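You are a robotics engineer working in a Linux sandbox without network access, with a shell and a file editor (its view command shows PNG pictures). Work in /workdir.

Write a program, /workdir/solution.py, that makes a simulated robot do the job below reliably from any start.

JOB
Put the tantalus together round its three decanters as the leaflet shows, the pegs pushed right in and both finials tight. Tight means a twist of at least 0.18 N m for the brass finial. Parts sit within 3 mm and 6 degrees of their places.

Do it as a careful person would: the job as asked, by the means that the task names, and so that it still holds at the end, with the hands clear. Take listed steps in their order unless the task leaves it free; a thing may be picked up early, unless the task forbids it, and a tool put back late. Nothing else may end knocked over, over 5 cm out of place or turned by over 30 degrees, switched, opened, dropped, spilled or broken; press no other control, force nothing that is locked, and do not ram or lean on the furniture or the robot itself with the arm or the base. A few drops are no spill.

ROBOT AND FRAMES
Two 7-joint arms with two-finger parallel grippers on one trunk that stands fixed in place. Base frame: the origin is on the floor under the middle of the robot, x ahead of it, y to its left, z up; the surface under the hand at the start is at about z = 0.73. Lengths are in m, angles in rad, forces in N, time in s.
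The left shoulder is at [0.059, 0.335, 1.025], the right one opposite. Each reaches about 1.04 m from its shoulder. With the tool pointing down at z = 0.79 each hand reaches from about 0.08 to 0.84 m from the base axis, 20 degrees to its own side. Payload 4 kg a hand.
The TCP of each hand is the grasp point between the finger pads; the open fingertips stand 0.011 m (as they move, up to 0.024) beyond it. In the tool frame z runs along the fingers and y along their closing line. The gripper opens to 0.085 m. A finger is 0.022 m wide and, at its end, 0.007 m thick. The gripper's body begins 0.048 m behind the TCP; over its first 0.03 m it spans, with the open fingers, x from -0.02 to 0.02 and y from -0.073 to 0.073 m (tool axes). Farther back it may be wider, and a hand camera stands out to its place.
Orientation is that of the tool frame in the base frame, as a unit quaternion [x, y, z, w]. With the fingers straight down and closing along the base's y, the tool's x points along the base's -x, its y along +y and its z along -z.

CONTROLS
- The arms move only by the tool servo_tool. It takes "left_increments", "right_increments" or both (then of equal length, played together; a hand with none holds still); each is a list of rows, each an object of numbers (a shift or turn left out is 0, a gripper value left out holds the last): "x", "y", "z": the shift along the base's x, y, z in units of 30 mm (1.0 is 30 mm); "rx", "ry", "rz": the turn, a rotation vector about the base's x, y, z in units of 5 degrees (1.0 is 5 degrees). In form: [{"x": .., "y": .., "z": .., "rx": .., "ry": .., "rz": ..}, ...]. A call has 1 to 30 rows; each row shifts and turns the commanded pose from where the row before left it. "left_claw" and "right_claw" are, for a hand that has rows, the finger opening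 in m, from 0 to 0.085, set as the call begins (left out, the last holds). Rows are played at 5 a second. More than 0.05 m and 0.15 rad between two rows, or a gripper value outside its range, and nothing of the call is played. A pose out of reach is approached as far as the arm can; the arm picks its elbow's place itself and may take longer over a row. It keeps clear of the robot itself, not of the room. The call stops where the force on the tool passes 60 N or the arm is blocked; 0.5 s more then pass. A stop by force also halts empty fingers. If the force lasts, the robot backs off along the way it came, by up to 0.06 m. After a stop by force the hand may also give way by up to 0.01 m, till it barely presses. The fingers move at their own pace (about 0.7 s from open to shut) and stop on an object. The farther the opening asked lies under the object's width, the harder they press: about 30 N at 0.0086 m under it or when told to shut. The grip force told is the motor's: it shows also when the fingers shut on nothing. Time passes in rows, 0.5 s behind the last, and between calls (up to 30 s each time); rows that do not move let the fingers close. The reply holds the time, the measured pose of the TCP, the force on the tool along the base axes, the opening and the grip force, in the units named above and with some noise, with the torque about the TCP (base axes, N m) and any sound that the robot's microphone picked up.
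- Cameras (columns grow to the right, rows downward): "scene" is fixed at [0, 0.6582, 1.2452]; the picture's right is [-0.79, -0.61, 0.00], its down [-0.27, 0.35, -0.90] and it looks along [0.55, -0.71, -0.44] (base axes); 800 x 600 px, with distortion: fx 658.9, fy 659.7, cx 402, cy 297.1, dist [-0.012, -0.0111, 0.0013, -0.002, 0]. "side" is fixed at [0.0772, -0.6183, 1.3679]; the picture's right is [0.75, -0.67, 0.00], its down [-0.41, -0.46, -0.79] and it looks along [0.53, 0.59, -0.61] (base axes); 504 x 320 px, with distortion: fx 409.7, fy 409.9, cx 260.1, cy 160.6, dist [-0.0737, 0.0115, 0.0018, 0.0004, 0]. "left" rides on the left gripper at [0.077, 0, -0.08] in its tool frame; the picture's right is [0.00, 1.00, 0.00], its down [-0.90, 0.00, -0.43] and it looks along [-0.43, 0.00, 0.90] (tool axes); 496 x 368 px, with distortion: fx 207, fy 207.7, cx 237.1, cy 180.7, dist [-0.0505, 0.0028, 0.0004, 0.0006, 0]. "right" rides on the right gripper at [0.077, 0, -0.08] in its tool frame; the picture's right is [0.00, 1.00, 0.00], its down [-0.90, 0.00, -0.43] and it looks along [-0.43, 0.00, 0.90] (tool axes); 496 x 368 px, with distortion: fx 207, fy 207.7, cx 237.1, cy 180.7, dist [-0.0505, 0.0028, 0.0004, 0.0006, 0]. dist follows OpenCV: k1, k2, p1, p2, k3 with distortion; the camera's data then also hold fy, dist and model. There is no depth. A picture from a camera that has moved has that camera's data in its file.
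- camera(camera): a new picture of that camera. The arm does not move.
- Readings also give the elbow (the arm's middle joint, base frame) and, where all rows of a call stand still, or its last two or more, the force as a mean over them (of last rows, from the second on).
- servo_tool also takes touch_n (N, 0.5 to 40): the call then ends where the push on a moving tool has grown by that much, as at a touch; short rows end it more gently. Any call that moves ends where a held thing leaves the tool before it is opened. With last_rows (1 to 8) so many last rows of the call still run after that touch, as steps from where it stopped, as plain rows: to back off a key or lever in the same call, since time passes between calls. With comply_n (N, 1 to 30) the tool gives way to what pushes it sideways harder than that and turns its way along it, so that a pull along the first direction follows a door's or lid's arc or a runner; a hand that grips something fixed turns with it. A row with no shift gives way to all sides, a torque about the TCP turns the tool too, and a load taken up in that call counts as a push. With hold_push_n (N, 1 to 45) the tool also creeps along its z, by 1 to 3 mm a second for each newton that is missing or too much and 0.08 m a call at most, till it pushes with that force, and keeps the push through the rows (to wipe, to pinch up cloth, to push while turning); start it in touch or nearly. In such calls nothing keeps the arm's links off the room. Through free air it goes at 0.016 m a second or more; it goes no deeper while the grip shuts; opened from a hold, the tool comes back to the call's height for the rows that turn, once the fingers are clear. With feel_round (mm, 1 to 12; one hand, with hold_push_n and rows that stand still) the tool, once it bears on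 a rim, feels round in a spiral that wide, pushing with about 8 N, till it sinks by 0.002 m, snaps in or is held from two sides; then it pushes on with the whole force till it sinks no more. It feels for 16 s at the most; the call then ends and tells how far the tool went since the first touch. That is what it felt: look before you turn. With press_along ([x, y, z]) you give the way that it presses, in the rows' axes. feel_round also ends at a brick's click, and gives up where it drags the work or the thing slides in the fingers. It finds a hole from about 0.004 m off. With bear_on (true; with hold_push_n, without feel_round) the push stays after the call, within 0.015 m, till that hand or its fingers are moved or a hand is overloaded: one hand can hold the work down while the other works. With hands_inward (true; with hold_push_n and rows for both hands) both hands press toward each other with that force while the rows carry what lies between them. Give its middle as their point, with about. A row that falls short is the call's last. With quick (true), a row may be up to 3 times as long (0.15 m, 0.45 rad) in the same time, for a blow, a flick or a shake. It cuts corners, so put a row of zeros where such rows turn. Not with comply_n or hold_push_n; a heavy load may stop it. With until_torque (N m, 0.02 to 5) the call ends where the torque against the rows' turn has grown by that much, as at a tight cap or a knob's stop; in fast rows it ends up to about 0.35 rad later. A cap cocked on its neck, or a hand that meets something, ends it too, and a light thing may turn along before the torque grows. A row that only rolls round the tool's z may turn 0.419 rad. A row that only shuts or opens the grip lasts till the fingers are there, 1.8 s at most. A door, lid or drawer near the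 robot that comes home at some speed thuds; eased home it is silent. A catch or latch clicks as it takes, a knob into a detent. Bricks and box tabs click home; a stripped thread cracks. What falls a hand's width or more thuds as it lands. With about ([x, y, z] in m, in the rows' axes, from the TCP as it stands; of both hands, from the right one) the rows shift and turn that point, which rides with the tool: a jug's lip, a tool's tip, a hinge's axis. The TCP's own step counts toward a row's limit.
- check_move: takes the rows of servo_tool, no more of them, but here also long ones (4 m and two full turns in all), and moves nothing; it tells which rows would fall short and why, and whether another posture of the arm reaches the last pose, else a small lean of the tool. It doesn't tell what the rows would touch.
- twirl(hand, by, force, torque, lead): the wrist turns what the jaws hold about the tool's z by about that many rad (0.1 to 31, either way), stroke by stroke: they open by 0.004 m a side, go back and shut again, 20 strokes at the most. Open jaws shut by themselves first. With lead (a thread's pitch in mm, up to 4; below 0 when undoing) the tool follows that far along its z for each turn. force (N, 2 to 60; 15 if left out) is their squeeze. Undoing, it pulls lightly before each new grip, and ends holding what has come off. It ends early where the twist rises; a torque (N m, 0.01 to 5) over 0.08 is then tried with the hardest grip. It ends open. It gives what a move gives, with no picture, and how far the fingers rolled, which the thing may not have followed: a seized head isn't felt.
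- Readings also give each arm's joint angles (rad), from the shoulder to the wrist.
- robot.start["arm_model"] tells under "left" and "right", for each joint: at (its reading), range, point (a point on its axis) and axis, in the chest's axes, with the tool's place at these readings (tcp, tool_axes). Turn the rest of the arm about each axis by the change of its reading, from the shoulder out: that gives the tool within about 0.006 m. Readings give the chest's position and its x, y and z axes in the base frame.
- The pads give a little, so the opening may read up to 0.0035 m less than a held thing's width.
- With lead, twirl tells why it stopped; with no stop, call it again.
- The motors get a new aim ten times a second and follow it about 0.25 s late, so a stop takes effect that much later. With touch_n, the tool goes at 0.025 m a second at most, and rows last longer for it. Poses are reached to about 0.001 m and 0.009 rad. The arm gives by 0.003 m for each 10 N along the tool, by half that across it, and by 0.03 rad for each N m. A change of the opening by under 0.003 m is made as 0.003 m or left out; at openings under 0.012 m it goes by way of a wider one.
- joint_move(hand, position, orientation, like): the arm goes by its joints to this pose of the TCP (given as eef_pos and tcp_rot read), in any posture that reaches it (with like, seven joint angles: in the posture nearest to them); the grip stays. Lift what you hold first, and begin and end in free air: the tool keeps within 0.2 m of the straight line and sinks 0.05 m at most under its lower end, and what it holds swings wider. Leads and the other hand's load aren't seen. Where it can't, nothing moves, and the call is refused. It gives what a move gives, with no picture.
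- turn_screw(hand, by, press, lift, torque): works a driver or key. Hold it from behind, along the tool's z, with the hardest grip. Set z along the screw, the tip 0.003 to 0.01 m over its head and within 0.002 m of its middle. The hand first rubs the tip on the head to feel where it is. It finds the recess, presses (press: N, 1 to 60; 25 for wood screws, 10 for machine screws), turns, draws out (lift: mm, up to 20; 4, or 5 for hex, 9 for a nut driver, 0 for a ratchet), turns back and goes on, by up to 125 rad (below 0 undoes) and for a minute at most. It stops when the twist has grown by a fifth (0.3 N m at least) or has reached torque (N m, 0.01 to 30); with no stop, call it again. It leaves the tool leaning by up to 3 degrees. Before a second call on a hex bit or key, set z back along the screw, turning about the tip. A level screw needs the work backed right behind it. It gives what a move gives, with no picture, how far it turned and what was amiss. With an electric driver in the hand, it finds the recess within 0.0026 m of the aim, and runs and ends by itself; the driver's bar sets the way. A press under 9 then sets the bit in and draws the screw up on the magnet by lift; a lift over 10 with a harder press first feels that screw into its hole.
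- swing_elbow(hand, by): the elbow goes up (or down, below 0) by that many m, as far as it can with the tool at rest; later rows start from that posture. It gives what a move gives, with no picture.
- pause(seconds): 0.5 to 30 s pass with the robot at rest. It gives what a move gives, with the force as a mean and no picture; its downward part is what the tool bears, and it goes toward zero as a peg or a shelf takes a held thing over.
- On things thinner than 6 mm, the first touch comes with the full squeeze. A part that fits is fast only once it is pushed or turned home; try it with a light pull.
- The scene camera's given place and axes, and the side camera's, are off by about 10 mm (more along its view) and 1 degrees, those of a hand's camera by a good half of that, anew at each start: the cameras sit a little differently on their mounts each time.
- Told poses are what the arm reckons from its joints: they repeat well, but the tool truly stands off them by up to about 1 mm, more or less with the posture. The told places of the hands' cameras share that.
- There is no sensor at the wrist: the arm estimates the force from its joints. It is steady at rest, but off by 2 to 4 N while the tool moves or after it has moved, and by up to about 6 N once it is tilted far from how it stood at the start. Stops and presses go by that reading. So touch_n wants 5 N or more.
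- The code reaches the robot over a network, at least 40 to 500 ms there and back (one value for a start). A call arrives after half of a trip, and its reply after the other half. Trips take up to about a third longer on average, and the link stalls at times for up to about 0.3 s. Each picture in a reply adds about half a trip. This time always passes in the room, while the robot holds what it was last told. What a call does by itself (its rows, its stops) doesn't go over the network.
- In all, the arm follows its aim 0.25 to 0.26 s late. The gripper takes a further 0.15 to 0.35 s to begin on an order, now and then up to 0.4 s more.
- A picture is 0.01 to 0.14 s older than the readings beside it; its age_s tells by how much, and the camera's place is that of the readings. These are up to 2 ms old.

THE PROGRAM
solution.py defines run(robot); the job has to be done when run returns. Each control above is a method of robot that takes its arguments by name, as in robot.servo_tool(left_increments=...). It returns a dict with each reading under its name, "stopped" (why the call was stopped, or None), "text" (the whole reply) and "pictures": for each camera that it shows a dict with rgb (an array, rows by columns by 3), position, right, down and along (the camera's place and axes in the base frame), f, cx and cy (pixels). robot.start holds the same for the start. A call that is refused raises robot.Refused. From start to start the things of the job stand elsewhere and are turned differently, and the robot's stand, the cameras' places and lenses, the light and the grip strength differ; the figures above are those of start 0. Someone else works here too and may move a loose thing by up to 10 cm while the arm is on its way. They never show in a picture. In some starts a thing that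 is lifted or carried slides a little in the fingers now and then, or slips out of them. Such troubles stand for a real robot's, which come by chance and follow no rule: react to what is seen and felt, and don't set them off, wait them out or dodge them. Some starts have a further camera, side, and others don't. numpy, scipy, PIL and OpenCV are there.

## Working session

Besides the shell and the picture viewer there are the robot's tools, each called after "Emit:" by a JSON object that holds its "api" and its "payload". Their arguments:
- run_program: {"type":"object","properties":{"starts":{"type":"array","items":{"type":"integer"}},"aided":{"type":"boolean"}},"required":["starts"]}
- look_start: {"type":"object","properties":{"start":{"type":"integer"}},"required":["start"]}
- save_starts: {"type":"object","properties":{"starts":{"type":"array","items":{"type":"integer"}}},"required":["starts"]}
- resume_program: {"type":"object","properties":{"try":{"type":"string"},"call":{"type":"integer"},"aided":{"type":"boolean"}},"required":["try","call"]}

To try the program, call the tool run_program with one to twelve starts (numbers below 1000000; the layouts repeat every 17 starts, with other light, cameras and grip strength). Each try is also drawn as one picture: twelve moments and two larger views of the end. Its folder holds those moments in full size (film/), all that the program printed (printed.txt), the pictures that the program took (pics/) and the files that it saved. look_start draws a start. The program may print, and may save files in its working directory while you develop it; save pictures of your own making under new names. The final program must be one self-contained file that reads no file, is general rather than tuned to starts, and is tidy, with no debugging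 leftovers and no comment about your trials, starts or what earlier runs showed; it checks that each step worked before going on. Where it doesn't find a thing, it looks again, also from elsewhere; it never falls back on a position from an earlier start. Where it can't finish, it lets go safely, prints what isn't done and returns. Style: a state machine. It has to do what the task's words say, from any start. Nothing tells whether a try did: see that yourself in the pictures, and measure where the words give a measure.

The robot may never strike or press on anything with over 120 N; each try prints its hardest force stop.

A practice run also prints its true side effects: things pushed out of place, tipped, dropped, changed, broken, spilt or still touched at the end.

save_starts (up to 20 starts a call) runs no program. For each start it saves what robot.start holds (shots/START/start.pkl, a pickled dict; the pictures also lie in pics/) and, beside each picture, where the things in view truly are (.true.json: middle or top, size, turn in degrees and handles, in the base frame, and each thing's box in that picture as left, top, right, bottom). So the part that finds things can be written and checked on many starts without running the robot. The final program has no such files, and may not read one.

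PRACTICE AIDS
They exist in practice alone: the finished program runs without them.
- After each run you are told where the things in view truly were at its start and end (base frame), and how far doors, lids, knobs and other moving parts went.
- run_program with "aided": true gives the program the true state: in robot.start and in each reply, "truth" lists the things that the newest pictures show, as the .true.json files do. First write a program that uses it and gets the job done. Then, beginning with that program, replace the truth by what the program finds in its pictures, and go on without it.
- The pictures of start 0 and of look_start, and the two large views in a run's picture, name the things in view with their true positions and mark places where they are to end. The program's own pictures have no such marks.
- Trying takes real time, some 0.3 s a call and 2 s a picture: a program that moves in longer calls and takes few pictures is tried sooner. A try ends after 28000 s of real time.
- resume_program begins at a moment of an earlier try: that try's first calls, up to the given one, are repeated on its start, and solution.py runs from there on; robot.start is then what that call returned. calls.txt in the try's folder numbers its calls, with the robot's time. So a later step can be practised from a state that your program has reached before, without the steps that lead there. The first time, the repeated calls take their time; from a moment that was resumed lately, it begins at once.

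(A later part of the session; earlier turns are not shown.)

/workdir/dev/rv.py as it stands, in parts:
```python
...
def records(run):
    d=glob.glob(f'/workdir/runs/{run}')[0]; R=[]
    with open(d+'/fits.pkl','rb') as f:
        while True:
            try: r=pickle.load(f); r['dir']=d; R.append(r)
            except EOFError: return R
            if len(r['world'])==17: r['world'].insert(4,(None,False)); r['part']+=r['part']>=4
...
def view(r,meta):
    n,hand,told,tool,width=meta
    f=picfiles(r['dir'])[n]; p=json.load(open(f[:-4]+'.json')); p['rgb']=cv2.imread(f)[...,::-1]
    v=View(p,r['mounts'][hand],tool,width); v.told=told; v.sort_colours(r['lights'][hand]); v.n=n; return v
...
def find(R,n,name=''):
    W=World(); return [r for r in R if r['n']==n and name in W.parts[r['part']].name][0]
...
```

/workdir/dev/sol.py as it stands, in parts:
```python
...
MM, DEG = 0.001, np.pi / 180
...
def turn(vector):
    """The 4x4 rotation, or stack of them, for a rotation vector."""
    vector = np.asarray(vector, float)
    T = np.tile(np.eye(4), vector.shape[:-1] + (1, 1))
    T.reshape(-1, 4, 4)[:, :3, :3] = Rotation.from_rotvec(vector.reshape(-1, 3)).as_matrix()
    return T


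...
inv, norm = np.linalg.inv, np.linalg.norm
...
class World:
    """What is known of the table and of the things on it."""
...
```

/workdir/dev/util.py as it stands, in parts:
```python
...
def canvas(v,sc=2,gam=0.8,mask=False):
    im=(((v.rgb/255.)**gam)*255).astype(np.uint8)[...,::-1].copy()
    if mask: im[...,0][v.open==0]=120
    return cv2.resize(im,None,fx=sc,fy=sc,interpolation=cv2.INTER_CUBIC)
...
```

```bash
cd /workdir; for f in runs/02[6-9]*/log.txt runs/03[56]*/log.txt; do awk -v F=$(basename $(dirname $f)) '/ take /{if (n>1) print F, s; d=($0~/decanter/ && $0!~/stop$/); n=0; s=""} d&&/ lower /{getline; l=$0; sub(/.*-> \[/,"",l); split(l,a," "); s=s" "a[3]; n++}' $f; done; cd dev; python3 - <<'E'
from rv import *
W=World()
for run,n in (('035_start109',747),('035_start107',629),('027_start52',512),('025_start35',658),('025_start21',621)):
    R=records(run); r=find(R,n,'decanter'); nm=W.parts[r['part']].name
    Q=[q for q in R if q['n']<=n and q['part']==r['part']][-3:]
    for q in Q:
        T={t['name']:t for t in q['truth']}; d,p=T[nm],T['tantalus plinth']
        P=turn(Z*p['yaw']*DEG)[:3,:3]; print(run,q['n'],((np.array(d['centre'])-p['centre'])@P/MM).round(1),d['tilt'],d['yaw'],p['centre'],p['yaw'],p['tilt'])
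R=records('035_start109'); r=[q for q in R if q['n']<720 and W.parts[q['part']].name=='plinth' and len(q['views'])==1]
r=min(r,key=lambda q:norm(q['views'][0][2][:3,3]-q['pose'][:3,3])); v=view(r,r['views'][0]); cv2.imwrite('/workdir/view/a.png',canvas(v,2,0.5))
E
```

```text
026_start35  5. 5.3 4.7 0.4
026_start44  4.7 4.8 5.1 0.2
026_start44  5.3 4.9 0.2
026_start46  4.7 4.4 0.
027_start48  7.3 2.1
027_start49  4.2 4.3 4.4 4.6 4.8 4.3 4.8 5.3
027_start52  4.8 5. 5. 4.9 5.2 5.2 5.2 5.1
027_start52  5. 0.3
027_start53  5.5 0.8
028_start55  5.2 5.4 0.5
028_start56  4.7 4.4 5.1 -0.
028_start60  4.4 0.1
029_start64  5.2 4.1 3.8 -1.
029_start66  4.9 4.9 -0.4
029_start67  4. 4.2 4.7 4.6 4.3 5.1 4.4 4.7
035_start107  4.3 4.9 4.1 4.3 4.9 4.5 4.7 4.3
035_start109  4.9 5. 5. 4.6 5.2 4.7 4.6 5.1
035_start109  4.9 5.1 5. 5. 5.2 5.1 5.4 5.7
035_start115  13.4 13.7 12.9 13.8 13.3 14.5 16.6 16.4 11.3 2.7
036_start75  4.9 4.8 4.3 5. 5.3 5.2 4.9 5.3
036_start75  5. 5. 5.3 0.6
035_start109 712 [-71.  -2.  96.] 0 124.0 [0.534, -0.087, 0.747] -90.0 0
035_start109 723 [-71.  -1.  75.] 1 124.0 [0.534, -0.087, 0.747] -90.0 0
035_start109 747 [-75.   0.  73.] 6 124.0 [0.534, -0.087, 0.747] -90.0 0
035_start107 591 [-0.1 -1.  97. ] 0 108.0 [0.635, -0.08, 0.747] -87.0 0
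035_start107 600 [-1.1 -0.9 75. ] 0 108.0 [0.635, -0.08, 0.747] -87.0 0
035_start107 629 [-3.9  2.2 73. ] 5 109.0 [0.635, -0.08, 0.747] -87.0 0
027_start52 478 [ 0.9 -1.1 97. ] 0 106.0 [0.633, -0.082, 0.747] -87.0 0
027_start52 488 [ 0.9 -1.1 75. ] 1 107.0 [0.633, -0.082, 0.747] -87.0 0
027_start52 512 [-3.9  2.2 73. ] 5 110.0 [0.633, -0.083, 0.747] -87.0 0
025_start35 650 [ 0.9 -2.1 97. ] 1 108.0 [0.635, -0.08, 0.747] -86.0 0
025_start35 655 [ 0.9 -1.1 75. ] 1 108.0 [0.635, -0.08, 0.747] -86.0 0
025_start35 658 [-2.9  2.2 73. ] 5 110.0 [0.635, -0.08, 0.747] -86.0 0
025_start21 607 [-75.1   2.7  97. ] 0 -107.0 [0.617, -0.039, 0.747] -91.0 0
025_start21 618 [-74.    0.7  76. ] 1 -107.0 [0.617, -0.039, 0.747] -91.0 0
025_start21 621 [-69.   -3.2  73. ] 5 -107.0 [0.617, -0.039, 0.747] -91.0 0
```

View /workdir/view/a.png

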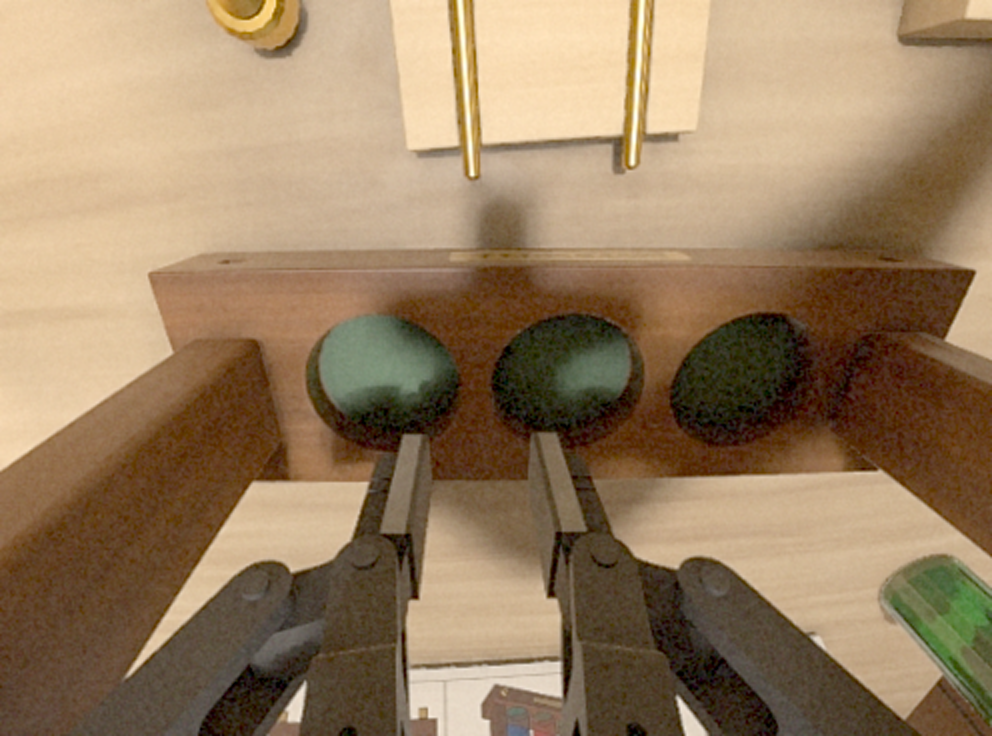

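```bash
cd /workdir; awk '/ take /{if (n>5) printf "%s", s; d=($0~/decanter/); n=0; s=""} d&&/ lower /{n++; s=s h "\n" p "\n"; getline; s=s $0 "\n"} d&&/ take |x2 .*decanter|decanter q .* x2/{s=s $0 "\n"} /decanter held/{h=$0} /plinth/{p=""}' runs/035_start115/log.txt | sed 's/  */ /g' | grep . | cut -c1-130
```

```text
 579 1039 take green decanter left [750. 235. 865. -0. -30. 60.] -> [599. 77. 885. 0. -30. 59.] 
 588 1060 fit green decanter q 0.97 x2 d [-0.2 -0. 0. 0. 0. -0. ] err [ 0.8 2.5 -0. ] tilt 0/0
 597 1077 fit green decanter held q 1.00 x1 d [0. 0. 0. 0. 0. 0.] err [-4.3 -6.4 -0.4] tilt 0/12
 604 1088 -> [ 0.3 0.1 13.4 0.2 0. 0. ] F [-0.9 -0.1 0.8]
 619 1106 fit green decanter held q 1.00 x1 d [0. 0. 0. 0. 0. 0.] err [-3.9 -4.9 -0. ] tilt 0/10
 625 1116 -> [ 0. 0.2 13.7 -0.1 -0.3 0.1] F [ 0.5 -1.1 -1. ]
 633 1125 fit green decanter held q 1.00 x1 d [0. 0. 0. 0. 0. 0.] err [-3.1 -4.6 -0.2] tilt 0/10
 639 1134 -> [ 0.3 -0.3 12.9 0.2 0.1 0.1] F [-0.7 -1. -0.2]
 647 1143 fit green decanter held q 1.00 x1 d [0. 0. 0. 0. 0. 0.] err [-3.5 -5.3 -0.7] tilt 0/10
 655 1156 -> [-0.4 -0.3 13.8 0.2 0.2 0.4] F [-1.7 0.7 -0.9]
 660 1160 fit green decanter held q 1.00 x1 d [0. 0. 0. 0. 0. 0.] err [-4.2 -5.3 -0.7] tilt 0/10
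 666 1170 -> [ 0.4 -0.6 13.3 0.2 -0.1 0.2] F [-0.2 -1. -1.2]
 671 1175 fit green decanter held q 1.00 x1 d [0. 0. 0. 0. 0. 0.] err [-1.6 -3. 2.2] tilt 0/7
 681 1191 -> [-0.5 0.2 14.5 -0.2 -0.2 0. ] F [-0.3 -1.1 -0.9]
 693 1204 fit green decanter held q 1.00 x1 d [0. 0. 0. 0. 0. 0.] err [-2.4 -3.9 2.4] tilt 0/7
 703 1219 -> [-0.2 0.4 16.6 -0.1 -0.2 0.1] F [-0.9 0. 2.3]
 713 1230 fit green decanter held q 1.00 x1 d [0. 0. 0. 0. 0. 0.] err [-1.3 -3.2 3. ] tilt 0/7
 719 1240 -> [ 0.6 0. 16.4 0.3 -0.1 -0.3] F [-1.4 -2.1 0. ]
 729 1250 fit green decanter held q 1.00 x1 d [0. 0. 0. 0. 0. 0.] err [-1.3 -1.9 7.2] tilt 0/4
 735 1260 -> [-0.9 -0.4 11.3 0.3 0.3 0. ] F [-1.9 -0.7 -2. ]
 736 1260 fit green decanter held q 1.00 x1 d [ 0.1 -0.2 -6.4 0.3 0.2 -0. ] err [ 0.6 -1.6 0.8] tilt 1/4
 740 1267 -> [-0.8 -0.1 2.7 0.2 -0.3 -0.2] F [ 0.4 -1.1 -0.8]
```

```bash
cd /workdir && ls -la . src backup dev | head -150 && wc src/*.py
```

```text
.:
total 180
drwxr-xr-x  10 agent agent   4096 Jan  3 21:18 .
drwxr-xr-x  22 root  root    4096 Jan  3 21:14 ..
drwxr-xr-x  12 agent agent   4096 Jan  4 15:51 backup
drwxr-xr-x   2 agent agent   4096 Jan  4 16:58 dev
drwxr-xr-x   2 agent agent   4096 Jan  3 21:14 pics
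drwxr-xr-x 140 agent agent   4096 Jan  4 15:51 runs
drwxr-xr-x  19 agent agent   4096 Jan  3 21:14 shots
-rw-r--r--   1 agent agent 134657 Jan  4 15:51 solution.py
drwxr-xr-x   2 agent agent   4096 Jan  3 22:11 src
drwxr-xr-x   3 agent agent   4096 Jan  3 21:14 start0
drwxr-xr-x   2 agent agent   4096 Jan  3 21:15 view

backup:
total 172
drwxr-xr-x 12 agent agent   4096 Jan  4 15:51 .
drwxr-xr-x 10 agent agent   4096 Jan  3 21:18 ..
-rw-r--r--  1 agent agent 123680 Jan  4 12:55 solution_030_final.py
drwxr-xr-x  2 agent agent   4096 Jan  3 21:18 src_021
drwxr-xr-x  2 agent agent   4096 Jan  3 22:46 src_022
drwxr-xr-x  2 agent agent   4096 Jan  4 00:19 src_023
drwxr-xr-x  2 agent agent   4096 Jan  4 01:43 src_024
drwxr-xr-x  2 agent agent   4096 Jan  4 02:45 src_025
drwxr-xr-x  2 agent agent   4096 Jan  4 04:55 src_026
drwxr-xr-x  2 agent agent   4096 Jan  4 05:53 src_027
drwxr-xr-x  2 agent agent   4096 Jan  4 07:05 src_028
drwxr-xr-x  2 agent agent   4096 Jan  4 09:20 src_029
drwxr-xr-x  2 agent agent   4096 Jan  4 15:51 src_035

dev:
total 35068
drwxr-xr-x  2 agent agent     4096 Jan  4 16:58 .
drwxr-xr-x 10 agent agent     4096 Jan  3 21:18 ..
-rw-r--r--  1 agent agent     4016 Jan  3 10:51 base.py
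-rw-r--r--  1 agent agent  4974482 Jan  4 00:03 brass.npz
-rw-r--r--  1 agent agent      334 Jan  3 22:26 build.py
-rw-r--r--  1 agent agent  7855780 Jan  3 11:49 col.pkl
-rwxr-xr-x  1 agent agent      205 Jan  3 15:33 ctx.sh
-rw-r--r--  1 agent agent     2240 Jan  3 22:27 drop.py
-rw-r--r--  1 agent agent     5066 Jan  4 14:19 e1.py
-rw-r--r--  1 agent agent     3838 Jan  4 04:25 e10.py
-rw-r--r--  1 agent agent     1191 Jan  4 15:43 e2.py
-rw-r--r--  1 agent agent     3632 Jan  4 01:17 e3.py
-rw-r--r--  1 agent agent      632 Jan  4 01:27 e4.py
-rw-r--r--  1 agent agent     2081 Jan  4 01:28 e5.py
-rw-r--r--  1 agent agent     2583 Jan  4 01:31 e6.py
-rw-r--r--  1 agent agent     2846 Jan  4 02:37 e7.py
-rw-r--r--  1 agent agent     2529 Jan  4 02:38 e8.py
-rw-r--r--  1 agent agent      676 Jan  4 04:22 e9.py
-rw-r--r--  1 agent agent      290 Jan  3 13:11 ed.py
-rw-r--r--  1 agent agent  5611756 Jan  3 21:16 floors.pkl
-rw-r--r--  1 agent agent     6768 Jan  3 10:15 geo.py
-rw-r--r--  1 agent agent     8079 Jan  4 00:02 hook.py
-rw-r--r--  1 agent agent     1317 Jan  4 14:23 inject.py
-rw-r--r--  1 agent agent     1023 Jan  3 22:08 ins.py
-rw-r--r--  1 agent agent    52694 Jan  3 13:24 layouts.pkl
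-rw-r--r--  1 agent agent      229 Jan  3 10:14 ld.py
-rw-r--r--  1 agent agent      440 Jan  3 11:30 m0.pkl
-rw-r--r--  1 agent agent     1361 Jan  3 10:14 m1.py
-rw-r--r--  1 agent agent     2903 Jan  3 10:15 m2.py
-rw-r--r--  1 agent agent      914 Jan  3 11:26 m3.py
-rw-r--r--  1 agent agent     1411 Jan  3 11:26 m4.py
-rw-r--r--  1 agent agent     1768 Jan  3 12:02 maps.py
-rw-r--r--  1 agent agent     4053 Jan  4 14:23 mock.py
-rw-r--r--  1 agent agent      247 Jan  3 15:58 mockall.sh
-rw-r--r--  1 agent agent      849 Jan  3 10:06 mont.py
-rw-r--r--  1 agent agent     5743 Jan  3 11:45 mounts.pkl
-rw-r--r--  1 agent agent  1421480 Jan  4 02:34 pegs.pkl
-rw-r--r--  1 agent agent      801 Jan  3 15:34 pl.py
-rw-r--r--  1 agent agent      300 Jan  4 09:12 pv.py
-rw-r--r--  1 agent agent      431 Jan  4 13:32 pz.py
-rw-r--r--  1 agent agent      670 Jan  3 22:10 qs.py
-rw-r--r--  1 agent agent     2659 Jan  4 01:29 rv.py
-rw-r--r--  1 agent agent      864 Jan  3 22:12 slides.py
-rw-r--r--  1 agent agent   125259 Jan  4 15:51 sol.py
-rw-r--r--  1 agent agent     1446 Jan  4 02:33 st.py
-rw-r--r--  1 agent agent 14038835 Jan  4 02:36 strips.pkl
-rw-r--r--  1 agent agent     2129 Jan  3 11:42 survey1.py
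-rw-r--r--  1 agent agent     1815 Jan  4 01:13 sv.py
-rw-r--r--  1 agent agent      236 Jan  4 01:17 svall.sh
-rw-r--r--  1 agent agent      266 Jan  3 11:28 t1.py
-rw-r--r--  1 agent agent     1389 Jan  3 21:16 t10.py
-rw-r--r--  1 agent agent      957 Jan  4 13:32 t100.py
-rw-r--r--  1 agent agent      816 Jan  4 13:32 t101.py
-rw-r--r--  1 agent agent     1008 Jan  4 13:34 t102.py
-rw-r--r--  1 agent agent     1166 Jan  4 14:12 t103.py
-rw-r--r--  1 agent agent      853 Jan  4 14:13 t104.py
-rw-r--r--  1 agent agent     1523 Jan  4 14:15 t105.py
-rw-r--r--  1 agent agent      474 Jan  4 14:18 t106.py
-rw-r--r--  1 agent agent     1285 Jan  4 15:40 t107.py
-rw-r--r--  1 agent agent     1398 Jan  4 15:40 t108.py
-rw-r--r--  1 agent agent      558 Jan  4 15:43 t109.py
-rw-r--r--  1 agent agent      883 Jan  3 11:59 t11.py
-rw-r--r--  1 agent agent      213 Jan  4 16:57 t110.py
-rw-r--r--  1 agent agent     1276 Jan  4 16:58 t111.py
-rw-r--r--  1 agent agent     1354 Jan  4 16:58 t112.py
-rw-r--r--  1 agent agent      352 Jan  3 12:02 t12.py
-rw-r--r--  1 agent agent      702 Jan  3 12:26 t13.py
-rw-r--r--  1 agent agent      524 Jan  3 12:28 t14.py
-rw-r--r--  1 agent agent      894 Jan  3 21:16 t15.py
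-rw-r--r--  1 agent agent      863 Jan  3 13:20 t16.py
-rw-r--r--  1 agent agent     1162 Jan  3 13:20 t17.py
-rw-r--r--  1 agent agent      611 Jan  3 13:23 t18.py
-rw-r--r--  1 agent agent      434 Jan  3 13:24 t19.py
-rw-r--r--  1 agent agent     1481 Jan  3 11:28 t2.py
-rw-r--r--  1 agent agent      701 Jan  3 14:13 t20.py
-rw-r--r--  1 agent agent      563 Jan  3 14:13 t21.py
-rw-r--r--  1 agent agent     2414 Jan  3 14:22 t22.py
-rw-r--r--  1 agent agent      631 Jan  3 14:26 t23.py
-rw-r--r--  1 agent agent      369 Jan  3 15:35 t24.py
-rw-r--r--  1 agent agent     1393 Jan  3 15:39 t25.py
-rw-r--r--  1 agent agent     1665 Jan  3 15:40 t26.py
-rw-r--r--  1 agent agent      549 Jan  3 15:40 t27.py
-rw-r--r--  1 agent agent      880 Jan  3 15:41 t28.py
-rw-r--r--  1 agent agent     1432 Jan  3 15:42 t29.py
-rw-r--r--  1 agent agent      949 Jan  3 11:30 t3.py
-rw-r--r--  1 agent agent     1329 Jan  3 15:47 t30.py
-rw-r--r--  1 agent agent     2271 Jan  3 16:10 t31.py
-rw-r--r--  1 agent agent     1817 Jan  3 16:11 t32.py
-rw-r--r--  1 agent agent     1297 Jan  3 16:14 t33.py
-rw-r--r--  1 agent agent      625 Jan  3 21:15 t34.py
-rw-r--r--  1 agent agent      885 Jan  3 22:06 t35.py
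-rw-r--r--  1 agent agent     1796 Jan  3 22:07 t36.py
-rw-r--r--  1 agent agent      574 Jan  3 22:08 t37.py
-rw-r--r--  1 agent agent     1763 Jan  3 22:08 t38.py
-rw-r--r--  1 agent agent     1732 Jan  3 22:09 t39.py
-rw-r--r--  1 agent agent      352 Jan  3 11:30 t4.py
-rw-r--r--  1 agent agent      631 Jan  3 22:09 t40.py
-rw-r--r--  1 agent agent     1830 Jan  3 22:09 t41.py
-rw-r--r--  1 agent agent     1345 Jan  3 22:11 t42.py
-rw-r--r--  1 agent agent      358 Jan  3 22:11 t43.py
-rw-r--r--  1 agent agent     1878 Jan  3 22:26 t44.py
-rw-r--r--  1 agent agent      380 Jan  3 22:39 t45.py
-rw-r--r--  1 agent agent     1635 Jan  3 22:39 t46.py
-rw-r--r--  1 agent agent     1325 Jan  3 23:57 t47.py
-rw-r--r--  1 agent agent     1068 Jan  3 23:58 t48.py
-rw-r--r--  1 agent agent     1539 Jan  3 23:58 t49.py
-rw-r--r--  1 agent agent      476 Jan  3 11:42 t5.py
-rw-r--r--  1 agent agent      590 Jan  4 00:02 t50.py
-rw-r--r--  1 agent agent     1290 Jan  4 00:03 t51.py
-rw-r--r--  1 agent agent      845 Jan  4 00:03 t52.py
-rw-r--r--  1 agent agent      983 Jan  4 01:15 t53.py
-rw-r--r--  1 agent agent     1574 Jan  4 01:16 t54.py
-rw-r--r--  1 agent agent     1355 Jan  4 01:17 t55.py
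-rw-r--r--  1 agent agent      675 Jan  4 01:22 t56.py
-rw-r--r--  1 agent agent      873 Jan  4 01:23 t57.py
-rw-r--r--  1 agent agent      725 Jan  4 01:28 t58.py
-rw-r--r--  1 agent agent     1272 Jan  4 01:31 t59.py
   349   2352  16165 src/a_geometry.py
   273   1923  14408 src/b_vision.py
   357   2416  19174 src/c_search.py
   185   1133   8529 src/d_paths.py
   284   2283  16093 src/e_plans.py
   209   1117   9146 src/f_robot.py
   447   2605  22445 src/g_skills.py
   410   2082  19299 src/h_job.py
  2514  15911 125259 total
```

```bash
cd /workdir && cat src/g_skills.py
```

```text
# ---------------------------------------------------------------- skills

HIGH_VIEWS = ((0.45, 0.15, 10), (0.62, 0.22, 20), (0.5, 0.38, 90),
              (0.55, 0.05, 90), (0.5, 0.18, 180), (0.52, 0.17, 260))
USUAL_JOINTS = [0.0, 0.2, 0.0, 1.5, 0.0, 1.4, 1.8]
HEAVIEST = 10.0
SEATED, AMISS = (1.2, 1.2, 1.5, 0.7, 0.7, 1.5), (3, 3, 8, 3, 3, 3)
NUDGES = [np.sqrt(0.9 * k) * np.array([np.cos(2.4 * k), np.sin(2.4 * k)]) for k in range(14)]
PEG_NUDGES = sorted(grid((0, 2.2, -2.2), (0, 2.6, -2.4, 5.2, 7.8)) * MM,
                    key=lambda nudge: norm((nudge - (0, MM)) * (2, 1)))


def tool_at(hand, x, y, z, heading):
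    """The pose of a tool that points down, with y and the heading counted outward."""
    return to_poses(np.array([x, OUTWARD[hand] * y, z, 0, 0, OUTWARD[hand] * heading * DEG]))


class Worker(Rig):
    """What the robot can do with the things on the table: look, take, put down and fit."""

    def __init__(self, robot):
        super().__init__(robot)
        self.world, self.lights, self.keep_free = World(), {}, []

    # ---- getting about

    def obstacles(self, arm, *left_out):
        return self.world.around(arm.load, *left_out) + [Part("hand", HAND, pose=self.other(arm).pose)]

    def inland(self):
        """The bounds within which parts are carried: well over the table."""
        return self.world.top + [[0.08], [-0.08]]

    def try_travel(self, arm, tool, claw=None, most_misses=1):
        """Go to a tool pose by a clear path; tells whether there is one."""
        if sum(stride(between(tool, missed)) < 15 * MM for missed in arm.missed) > most_misses:
            return False
        if arm.swivel > 0.5 and not arm.tangled:
            self.call("swing_elbow", hand=arm.hand, by=0.3)
        path = find_path(arm.hand, arm.state, to_states(arm.hand, tool), arm.spheres(claw),
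                         self.obstacles(arm), self.inland() if arm.load else None)
        if path is None or not self.can_follow(arm, path):
            return False
        self.follow(arm, path, claw)
        return True

    def travel(self, arm, tool, claw=None):
        if not self.try_travel(arm, tool, claw, np.inf):
            raise Setback(f"there is no clear path for the {arm.hand} hand")

    def park(self, arm):
        """Take an arm out of the other's way; one that is tangled gets its usual posture back."""
        parked, high = tool_at(arm.hand, 0.43, 0.47, 1.05, 80), tool_at(arm.hand, 0.44, 0.33, 1.11, 80)
        if not arm.tangled and (stride(between(arm.pose, parked)) < 20 * MM or self.try_travel(arm, parked)):
            return
        for _ in range(6):
            if arm.pose[2, 3] > 1.09 or any(self.try_travel(arm, tool_at(arm.hand, 0.42, 0.3, 1.1, heading))
                                            for heading in (180, 100, 260, 40, 320)):
                self.call("joint_move", hand=arm.hand, position=high[:3, 3].tolist(), like=USUAL_JOINTS,
                          orientation=Rotation.from_matrix(high[:3, :3]).as_quat().tolist())
                break
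            self.creep(arm, shift(LIFT) @ backed(arm.pose, 10 * MM), "free air")
        self.travel(arm, parked)

    def get_ready(self, arm):
        """Leave the table to one arm."""
        self.park(self.other(arm))
        if arm.tangled:
            self.park(arm)

    def approach(self, tools, opening, left_out=(), hands=HANDS, costs=0, hover=HOVER):
        """Hover before the handiest of some tool poses; gives the arm and the pose, or Nones."""
        options = []
        for arm in (self.arms[hand] for hand in hands):
            total = costs + 0.4 * stride(to_states(arm.hand, tools) - arm.state) + effort(
                arm.hand, tools, [-hover * tools[:, :3, 2]], hand_spheres(opening), self.world.around(*left_out))
            options += [(total[k], arm, tools[k]) for k in np.flatnonzero(np.isfinite(total))]
        for _, arm, tool in sorted(options, key=lambda option: option[0])[:8]:
            self.get_ready(arm)
            if self.try_travel(arm, backed(tool, hover), opening):
                return arm, tool
        return None, None

    def withdraw(self, arm):
        """Leave the things by the way that the hand came."""
        self.slide(arm, arm.way_back)
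        arm.way_back = None

    # ---- looking

    def see(self, arm):
        view = self.look(arm)
        view.sort_colours(self.lights[arm.hand])
        return view

    def look_over(self, arm, attempt):
        """Pictures of the table from high up; each further attempt looks from elsewhere."""
        self.get_ready(arm)
        views, other_way = [], np.sin(2.0 * attempt) * np.array([-0.05, 0.08, 25])
        for x, y, heading in HIGH_VIEWS + other_way:
            if any(self.try_travel(arm, tool_at(arm.hand, x, y, z, heading), OPEN) for z in (1.02, 1.07)):
                views.append(self.look(arm))
        if not views:
            raise Setback(f"the {arm.hand} hand gets nowhere to look")
        if arm.hand not in self.lights:
            self.lights[arm.hand] = table_light(views)
        for view in views:
            view.sort_colours(self.lights[arm.hand])
        return views

    def look_round(self, point, distance, hands=HANDS):
        """Pictures of a point from four sides, with the tool a distance from it or more."""
        views = []
        for side in range(4):
            heading, lean, across, farther = grid(90 * side + np.array([-30, 0, 30]), (0, -25, 25),
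                                                  (0, -25, 25), (0, 0.05, 0.11)).T
            states = np.c_[np.tile(point, (len(lean), 1)), np.c_[across, lean, heading] * DEG]
            tools = to_poses(states) @ shift(np.outer(distance + farther, -Z))
            costs = 10 * farther + (abs(across) + abs(lean + 10)) / 80
            clear = gaps(hand_spheres(OPEN), tools, self.world.around()) > 0.9 * BERTH
            arm, _ = self.approach(tools[clear], OPEN, (), hands, costs[clear], 0)
            if arm:
                views.append(self.see(arm))
        return views

    def look_closely(self, part):
        return self.look_round(part.centre, 0.1 + part.shape.half[2])

    def spot(self, part, views, within=np.inf):
        """Note where a part, or the plinth, lies now; that should be near where it was."""
        pose, quality = self.world.follow_up(part, views)
        if quality < FOUND or stride(between(part.pose, pose)) > within:
            part.sure = False
            raise Setback(f"the {part.name} is not where it was")
        self.world.put(part, pose)

    def track(self, arm, view):
        """Note how the load sits in the fingers now."""
        arm.load.pose = self.world.follow_load(arm.load, view, arm.taken_at)
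        arm.grip = inv(arm.load.pose) @ arm.pose

    def locate(self, slot, views):
        """Note where the plinth and what bears a slot stand; gives the slot's place."""
        world, plinth = self.world, self.world.plinth
        for host in slot.hosts:
            world.find_upright(host.part, host.part.shape.like(plinth.pose @ host.pose, host.part.pose), views)
        near = [] if slot.hosts else world.best_views(plinth, plinth.pose, views)
        if near and slot.parts[0].shape is DECANTER:
            pose, quality = world.refit(plinth, plinth.pose, near, 3, STANDING)
            return slot.place(pose if quality > 0.6 else plinth.pose)
        if near:
            self.spot(plinth, near)
        elif slot.parts[0].shape is PEG:
            pose, quality = world.refit(plinth, world.refit(plinth, plinth.pose, views)[0], views, 3)
            world.put(plinth, pose if quality > 0.7 else plinth.pose)
        return slot.place(plinth.pose)

    def measure(self, slot, views):
        """How far a part stands out of its slot, by the views; endless if it is awry or gone."""
        part, home = slot.part, self.locate(slot, views)
        home = part.shape.like(home, part.pose)
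        outs = np.linspace(0, -slot.depth, 10) if part.shape is PEG and len(views) > 2 else []
        fits = []
        for out in [*outs, slot.out]:
            part.pose = home @ shift(Z * np.sign(slot.depth) * out)
            fit = self.world.follow_up(part, views, doubt(SEATED, home), doubt(AMISS, home))
            fits.append((*fit, 0.1 * (out != slot.out)))
        pose, quality, _ = max(fits, key=lambda fit: fit[1] - fit[2])
        middle = shift(part.shape.middle)
        off = between(UPRIGHT, inv(home @ middle) @ pose @ middle)
        if quality < FOUND or norm(off[:2]) > 4 * MM + 0.05 * abs(off[2]) or norm(off[3:]) > 7 * DEG:
            return np.inf
        part.pose, slot.out = shift(home[:3, :3] @ off[:3]) @ home, off[2] * np.sign(slot.depth)
        return slot.out

    def inspect(self, slot, arm):
        """Look how a part sits in its slot; gives how far it stands out."""
        if np.isinf(self.measure(slot, [self.see(arm)])):
            raise Setback(f"the {slot.part.name} is not seen in its place")
        return slot.out

    # ---- taking and leaving

    def take(self, arm, part, leg):
        """Grip a part as a leg says, wherever the camera then shows it to be, and lift it."""
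        hold = inv(part.pose) @ leg.take
        self.travel(arm, backed(leg.take), leg.opening)
        if arm.folded:
            raise Setback(f"the {arm.hand} wrist has folded over on the way")
        for _ in range(3):
            view = self.see(arm)
            self.spot(part, [view], 20 * MM)
            error = stride(between(arm.pose, backed(part.pose @ hold)))
            self.settle(arm, backed(part.pose @ hold))
            if error < 4 * MM:
                break
        arm.way_back = arm.pose
        self.creep(arm, part.pose @ hold, part.name)
        pose, quality = self.world.follow_up(part, [view, self.see(arm)])
        if quality > FOUND and stride(between(arm.pose, pose @ hold)) < 6 * MM:
            part.pose = pose
        self.settle(arm, part.pose @ hold)
        free = arm.force
        self.set_claw(arm, 0)
        if abs(arm.width - leg.width) > 4 * MM:
            self.set_claw(arm, leg.opening)
            part.sure = False
            raise Setback(f"the fingers did not get the {part.name}")
        left_over = between(UPRIGHT, inv(part.pose @ hold) @ arm.pose) * (1, 0, 1, 0, 1, 0)
        arm.load, arm.grip = part, hold @ moved(UPRIGHT, left_over)
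        arm.taken_at, arm.way_back = arm.pose, shift(LIFT) @ arm.pose
        self.withdraw(arm)
        if free[2] - arm.force[2] > HEAVIEST:
            self.slide(arm, arm.taken_at, 3 * MM)
            self.let_go(arm)
            part.sure = self.world.plinth.sure = False
            raise Setback(f"the {part.name} does not come free")

    def let_go(self, arm):
        """Open the fingers and draw them back."""
        arm.load, arm.way_back = None, backed(arm.pose)
        self.set_claw(arm, arm.width + 0.7 * SLACK)
        self.withdraw(arm)

    def put_down(self, arm, pose):
        """Set the load down on the table, from where it hangs over its place.

        A small part that was not taken upright may topple, so it gets a look from all sides.
        """
        part = arm.load
        self.track(arm, self.see(arm))
        tool = part.shape.like(pose, part.pose) @ arm.grip
        arm.way_back = shift(LIFT) @ tool
        self.settle(arm, arm.way_back)
        self.lower(arm, tool)
        self.let_go(arm)
        part.pose = at_rest(part.shape, part.pose)
        if part.shape not in WAYS_TO_LIE or (arm.taken_at @ inv(arm.grip))[2, 2] > 0.99:
            self.spot(part, [self.see(arm)], 20 * MM)
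        elif self.world.reorient(part, self.look_round(part.centre, 0.08) or [self.see(arm)]) < 0.5:
            part.sure = False
            raise Setback(f"the {part.name} has not stayed where it was put")

    def put_anywhere(self, arm):
        """Set the load down at the handiest free place."""
        part, spheres, options = arm.load, hand_spheres(arm.width + SLACK), []
        for pose, cost, _ in stops(self.world, part, self.keep_free):
            poses = pose @ part.shape.spins
            drops = (-headroom(spheres, poses @ arm.grip)).clip(0, 0.02)
            poses = shift(np.outer(drops, Z)) @ poses
            tools = shift(2 * MM * Z) @ poses @ arm.grip
            costs = (cost + 100 * drops + 0.6 * stride(to_states(arm.hand, tools) - arm.state)
                     + effort(arm.hand, tools, [LIFT], spheres, self.obstacles(arm)))
            options += [(costs[k], poses[k]) for k in np.argsort(costs)[:2] if np.isfinite(costs[k])]
        for _, pose in sorted(options, key=lambda option: option[0])[:12]:
            if self.try_travel(arm, shift(LIFT) @ pose @ arm.grip):
                return self.put_down(arm, pose)
        raise Setback(f"there is no place to put the {part.name} down")

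    def can_carry(self, arm, part, leg, way):
        """Whether there are clear paths, within the arm's reach, for all of a leg."""
        take, leave = (to_states(arm.hand, tool) for tool in (leg.take, leg.leave))
        hover, lifted, before = (state + np.r_[by, 0, 0, 0] for state, by in (
            (take, -HOVER * leg.take[:3, 2]), (take, LIFT), (leave, way)))
        laden = np.vstack([hand_spheres(leg.width), part.shape.spheres(inv(part.pose) @ leg.take)])
        there = find_path(arm.hand, arm.state, hover, arm.spheres(leg.opening), self.obstacles(arm))
        if there is None:
            return False
        onward = find_path(arm.hand, lifted, before, laden, self.obstacles(arm, part), self.inland())
        return onward is not None and self.can_follow(arm, np.array([*there, take, *onward, leave]))

    def bring(self, part, goal=None, waiting=()):
        """Do the next move toward a goal, or set a part aside.

        Gives the arm if it now holds the part before the goal. waiting lists the parts for
        which this one is being taken out of the way.
        """
        world, states = self.world, [arm.state for arm in self.arms.values()]
        for leg in itertools.islice(plan(world, part, goal, world.around(part), self.keep_free, states), 30):
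            arm, way = self.arms[leg.hand], goal.way if leg.stop is None else LIFT
            self.get_ready(arm)
            part.tried[leg.hand, leg.hold] += 1
            if self.can_carry(arm, part, leg, way):
                pose = leg.leave @ inv(leg.take) @ part.pose
                self.take(arm, part, leg)
                self.travel(arm, shift(way) @ pose @ arm.grip)
                return arm if leg.stop is None else self.put_down(arm, pose)
        fixed = world.around(part, *(other for other in world.loose() if other not in waiting))
        for leg in itertools.islice(plan(world, part, goal, fixed, self.keep_free, states), 10):
            tools = np.array([leg.take, backed(leg.take), leg.leave, backed(leg.leave)])
            if len(waiting) < 3 and self.clear_away(hand_spheres(leg.opening), tools, (*waiting, part)):
                return None
        part.snags, part.sure = part.snags + 1, False
        raise Setback(f"the hands don't get at the {part.name}")

    def clear_away(self, spheres, tools, waiting=()):
        """Move the loose part that is most in the way of spheres; tells whether there is one."""
        near = {part: gaps(spheres, tools, [part]).min() for part in self.world.loose() if part not in waiting}
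        part = min(near, key=near.get, default=None)
        if part is None or near[part] > 8 * MM:
            return False
        self.bring(part, None, waiting)
        return True

    # ---- fitting

    def line_up(self, arm, slot):
        """Hold the load squarely before its slot; gives the tool's pose for the load at home."""
        views, of_the_ends = [], self.look_along(arm) if len(slot.hosts) == 2 else []
        for _ in range(4):
            views.append(self.see(arm))
            self.track(arm, views[-1])
            home = self.locate(slot, of_the_ends + views)
            tool = arm.load.shape.like(home, arm.load.pose) @ arm.grip
            before = shift(slot.way_out(home)) @ tool
            error = stride(between(arm.pose, before))
            if min(headroom(arm.spheres(), before), gaps(hand_spheres(arm.width), before, self.obstacles(arm))) < 0:
                raise Setback(f"the {arm.load.name} sits awry in the fingers")
            if error > 12 * MM:
                self.travel(arm, before)
                views.clear()
            self.settle(arm, before)
            if error < 1.5 * MM:
                break
        arm.way_back = arm.pose
        return tool

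    def look_along(self, arm):
        """Pictures from either side of the hand's place, along the load, and back to that place."""
        start, views = arm.pose, []
        along = arm.load.pose[:3, 0] * np.sign(arm.load.pose[:3, 0] @ start[:3, 0])
        for by in (-0.07, 0.1):
            if self.try_travel(arm, shift(along * by + (-0.045, 0, 0.02)) @ start):
                views.append(self.see(arm))
        self.travel(arm, start)
        return views

    def insert(self, arm, slot):
        """Lower the load into its slot until it bears, trying again where it meets the rim."""
        part, plinth = arm.load, self.world.plinth
        clear = shift(Z * (slot.depth + 8 * MM))
        for nudge in NUDGES:
            if part.shape is FINIAL:
                self.sound(arm, slot)
            tool = shift(plinth.pose[:3, :2] @ nudge * slot.play) @ self.line_up(arm, slot)
            self.settle(arm, clear @ tool)
            bears, gone = self.lower(arm, shift(Z * slot.short) @ tool), 0
            if part.shape is STOPPER:
                gone, force = self.push(arm, -Z, arm.pose[2, 3] - tool[2, 3] + 7 * MM, 20)
                bears = bears or force > 6
            if part.shape is not FINIAL:
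                self.track(arm, self.see(arm))
            slot.out = part.pose[2, 3] - slot.place(plinth.pose)[2, 3]
            if part.shape is DECANTER and slot.out < slot.within:
                self.seat(arm, slot)
            if not bears and slot.out < slot.short - 4 * MM:
                break
            if slot.out < slot.within or gone > 6 * MM:
                part.slot, slot.out, arm.way_back = slot, max(slot.out, 0), None
                return
            self.slide(arm, clear @ arm.pose)
        plinth.sure = False
        raise Setback(f"the {part.name} does not go in")

    def sound(self, arm, slot):
        """Touch a stud's top with the rim of the finial in the fingers, to feel how low that hangs.

        A picture only tells along which line of sight it does.
        """
        tool = shift(Z * slot.depth) @ self.line_up(arm, slot) @ shift(6 * MM * Y)
        bears = self.lower(arm, tool)
        sag = arm.pose[2, 3] - tool[2, 3]
        self.withdraw(arm)
        if sag > 9 * MM:
            self.world.bar.slot.done = False
            raise Setback("something lies on top of the stud")
        if bears and abs(sag) > MM:
            sight = arm.load.centre - (arm.pose @ arm.camera_in_tool)[:3, 3]
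            arm.grip = inv(shift(-sag * sight / sight[2]) @ arm.load.pose) @ arm.pose

    def seat(self, arm, slot):
        """Lower a load that has caught on the wall of its pocket again, a little to each side."""
        tool = shift(-Z * slot.out) @ arm.pose
        for nudge in NUDGES[1:8]:
            if slot.out > 3 * MM:
                aside = shift([*nudge * slot.play, 0]) @ tool
                self.play({arm: [shift(3 * MM * Z) @ arm.pose, shift(Z * (slot.out + 3 * MM)) @ aside]})
                self.lower(arm, aside)
                slot.out = arm.pose[2, 3] - tool[2, 3]

    def feed(self, arm, stay, slot):
        """Push the peg in the fingers most of the way into its hole, against the other hand.

        A peg that hardly goes has met the rim, unless it draws the plinth along on its way back.
        """
        peg, way = arm.load, slot.short - slot.depth - slot.lead
        for nudge in PEG_NUDGES:
            tool = self.line_up(arm, slot)
            home = slot.place(self.world.plinth.pose)
            ahead = home[:3, 2]
            self.settle(arm, shift(slot.way_out(home) + nudge @ [home[:3, 0], Z]) @ tool)
            peg.slot, slot.out, arm.way_back = slot, -slot.depth, arm.pose
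            for limit in (18, 25):
                gone, _ = self.push(arm, ahead, way, limit, stay)
                if gone > 11 * MM - slot.lead:
                    arm.load, arm.way_back = None, backed(arm.pose)
                    gone += self.push(arm, ahead, way - gone, 22, stay)[0]
                    slot.out = way - gone - slot.short
                    peg.pose = home @ shift(-Z * slot.out)
                    self.let_go(arm)
                    return self.inspect(slot, arm)
                self.withdraw(arm)
                if between(self.locate(slot, [self.see(arm)]), home)[:3] @ ahead < 6 * MM:
                    break
            peg.slot = None
        raise Setback("the peg does not go in")

    def back_up(self, stay, tools):
        """Set a shut hand against the back of the plinth, in one of some tool poses."""
        back = self.world.plinth.pose[:3, 1]
        for tool in tools[:10]:
            behind = shift(10 * MM * back) @ tool
            if self.try_travel(stay, backed(behind), 0):
                stay.way_back = backed(behind)
                self.creep(stay, behind, "back of the plinth")
                return self.creep(stay, shift(-1.5 * MM * back) @ tool, "back of the plinth")
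        raise Setback("the other hand does not get behind the plinth")

    def drive_home(self, arm, stay, slot):
        """Push a peg that sticks out with the shut fingertips; tells whether it is then home."""
        for limit in (22, 36):
            home, out = slot.place(self.world.plinth.pose), slot.out
            tool = shift(-home[:3, 2] * (out + 5 * MM)) @ home @ PUSHER
            arm.way_back = backed(tool)
            self.slide(arm, arm.way_back, claw=0)
            self.creep(arm, tool, "peg")
            self.settle(arm, tool)
            gone, force = self.push(arm, home[:3, 2], out + 12 * MM, limit, stay)
            self.slide(arm, shift(-5 * MM * home[:3, 2]) @ arm.pose)
            self.withdraw(arm)
            self.set_claw(arm, 40 * MM)
            slot.out = max(0, out + 5 * MM - gone)
            if (out < 1.5 * MM or self.inspect(slot, arm) < 1.5 * MM) and force > limit:
                return True
        return False
```

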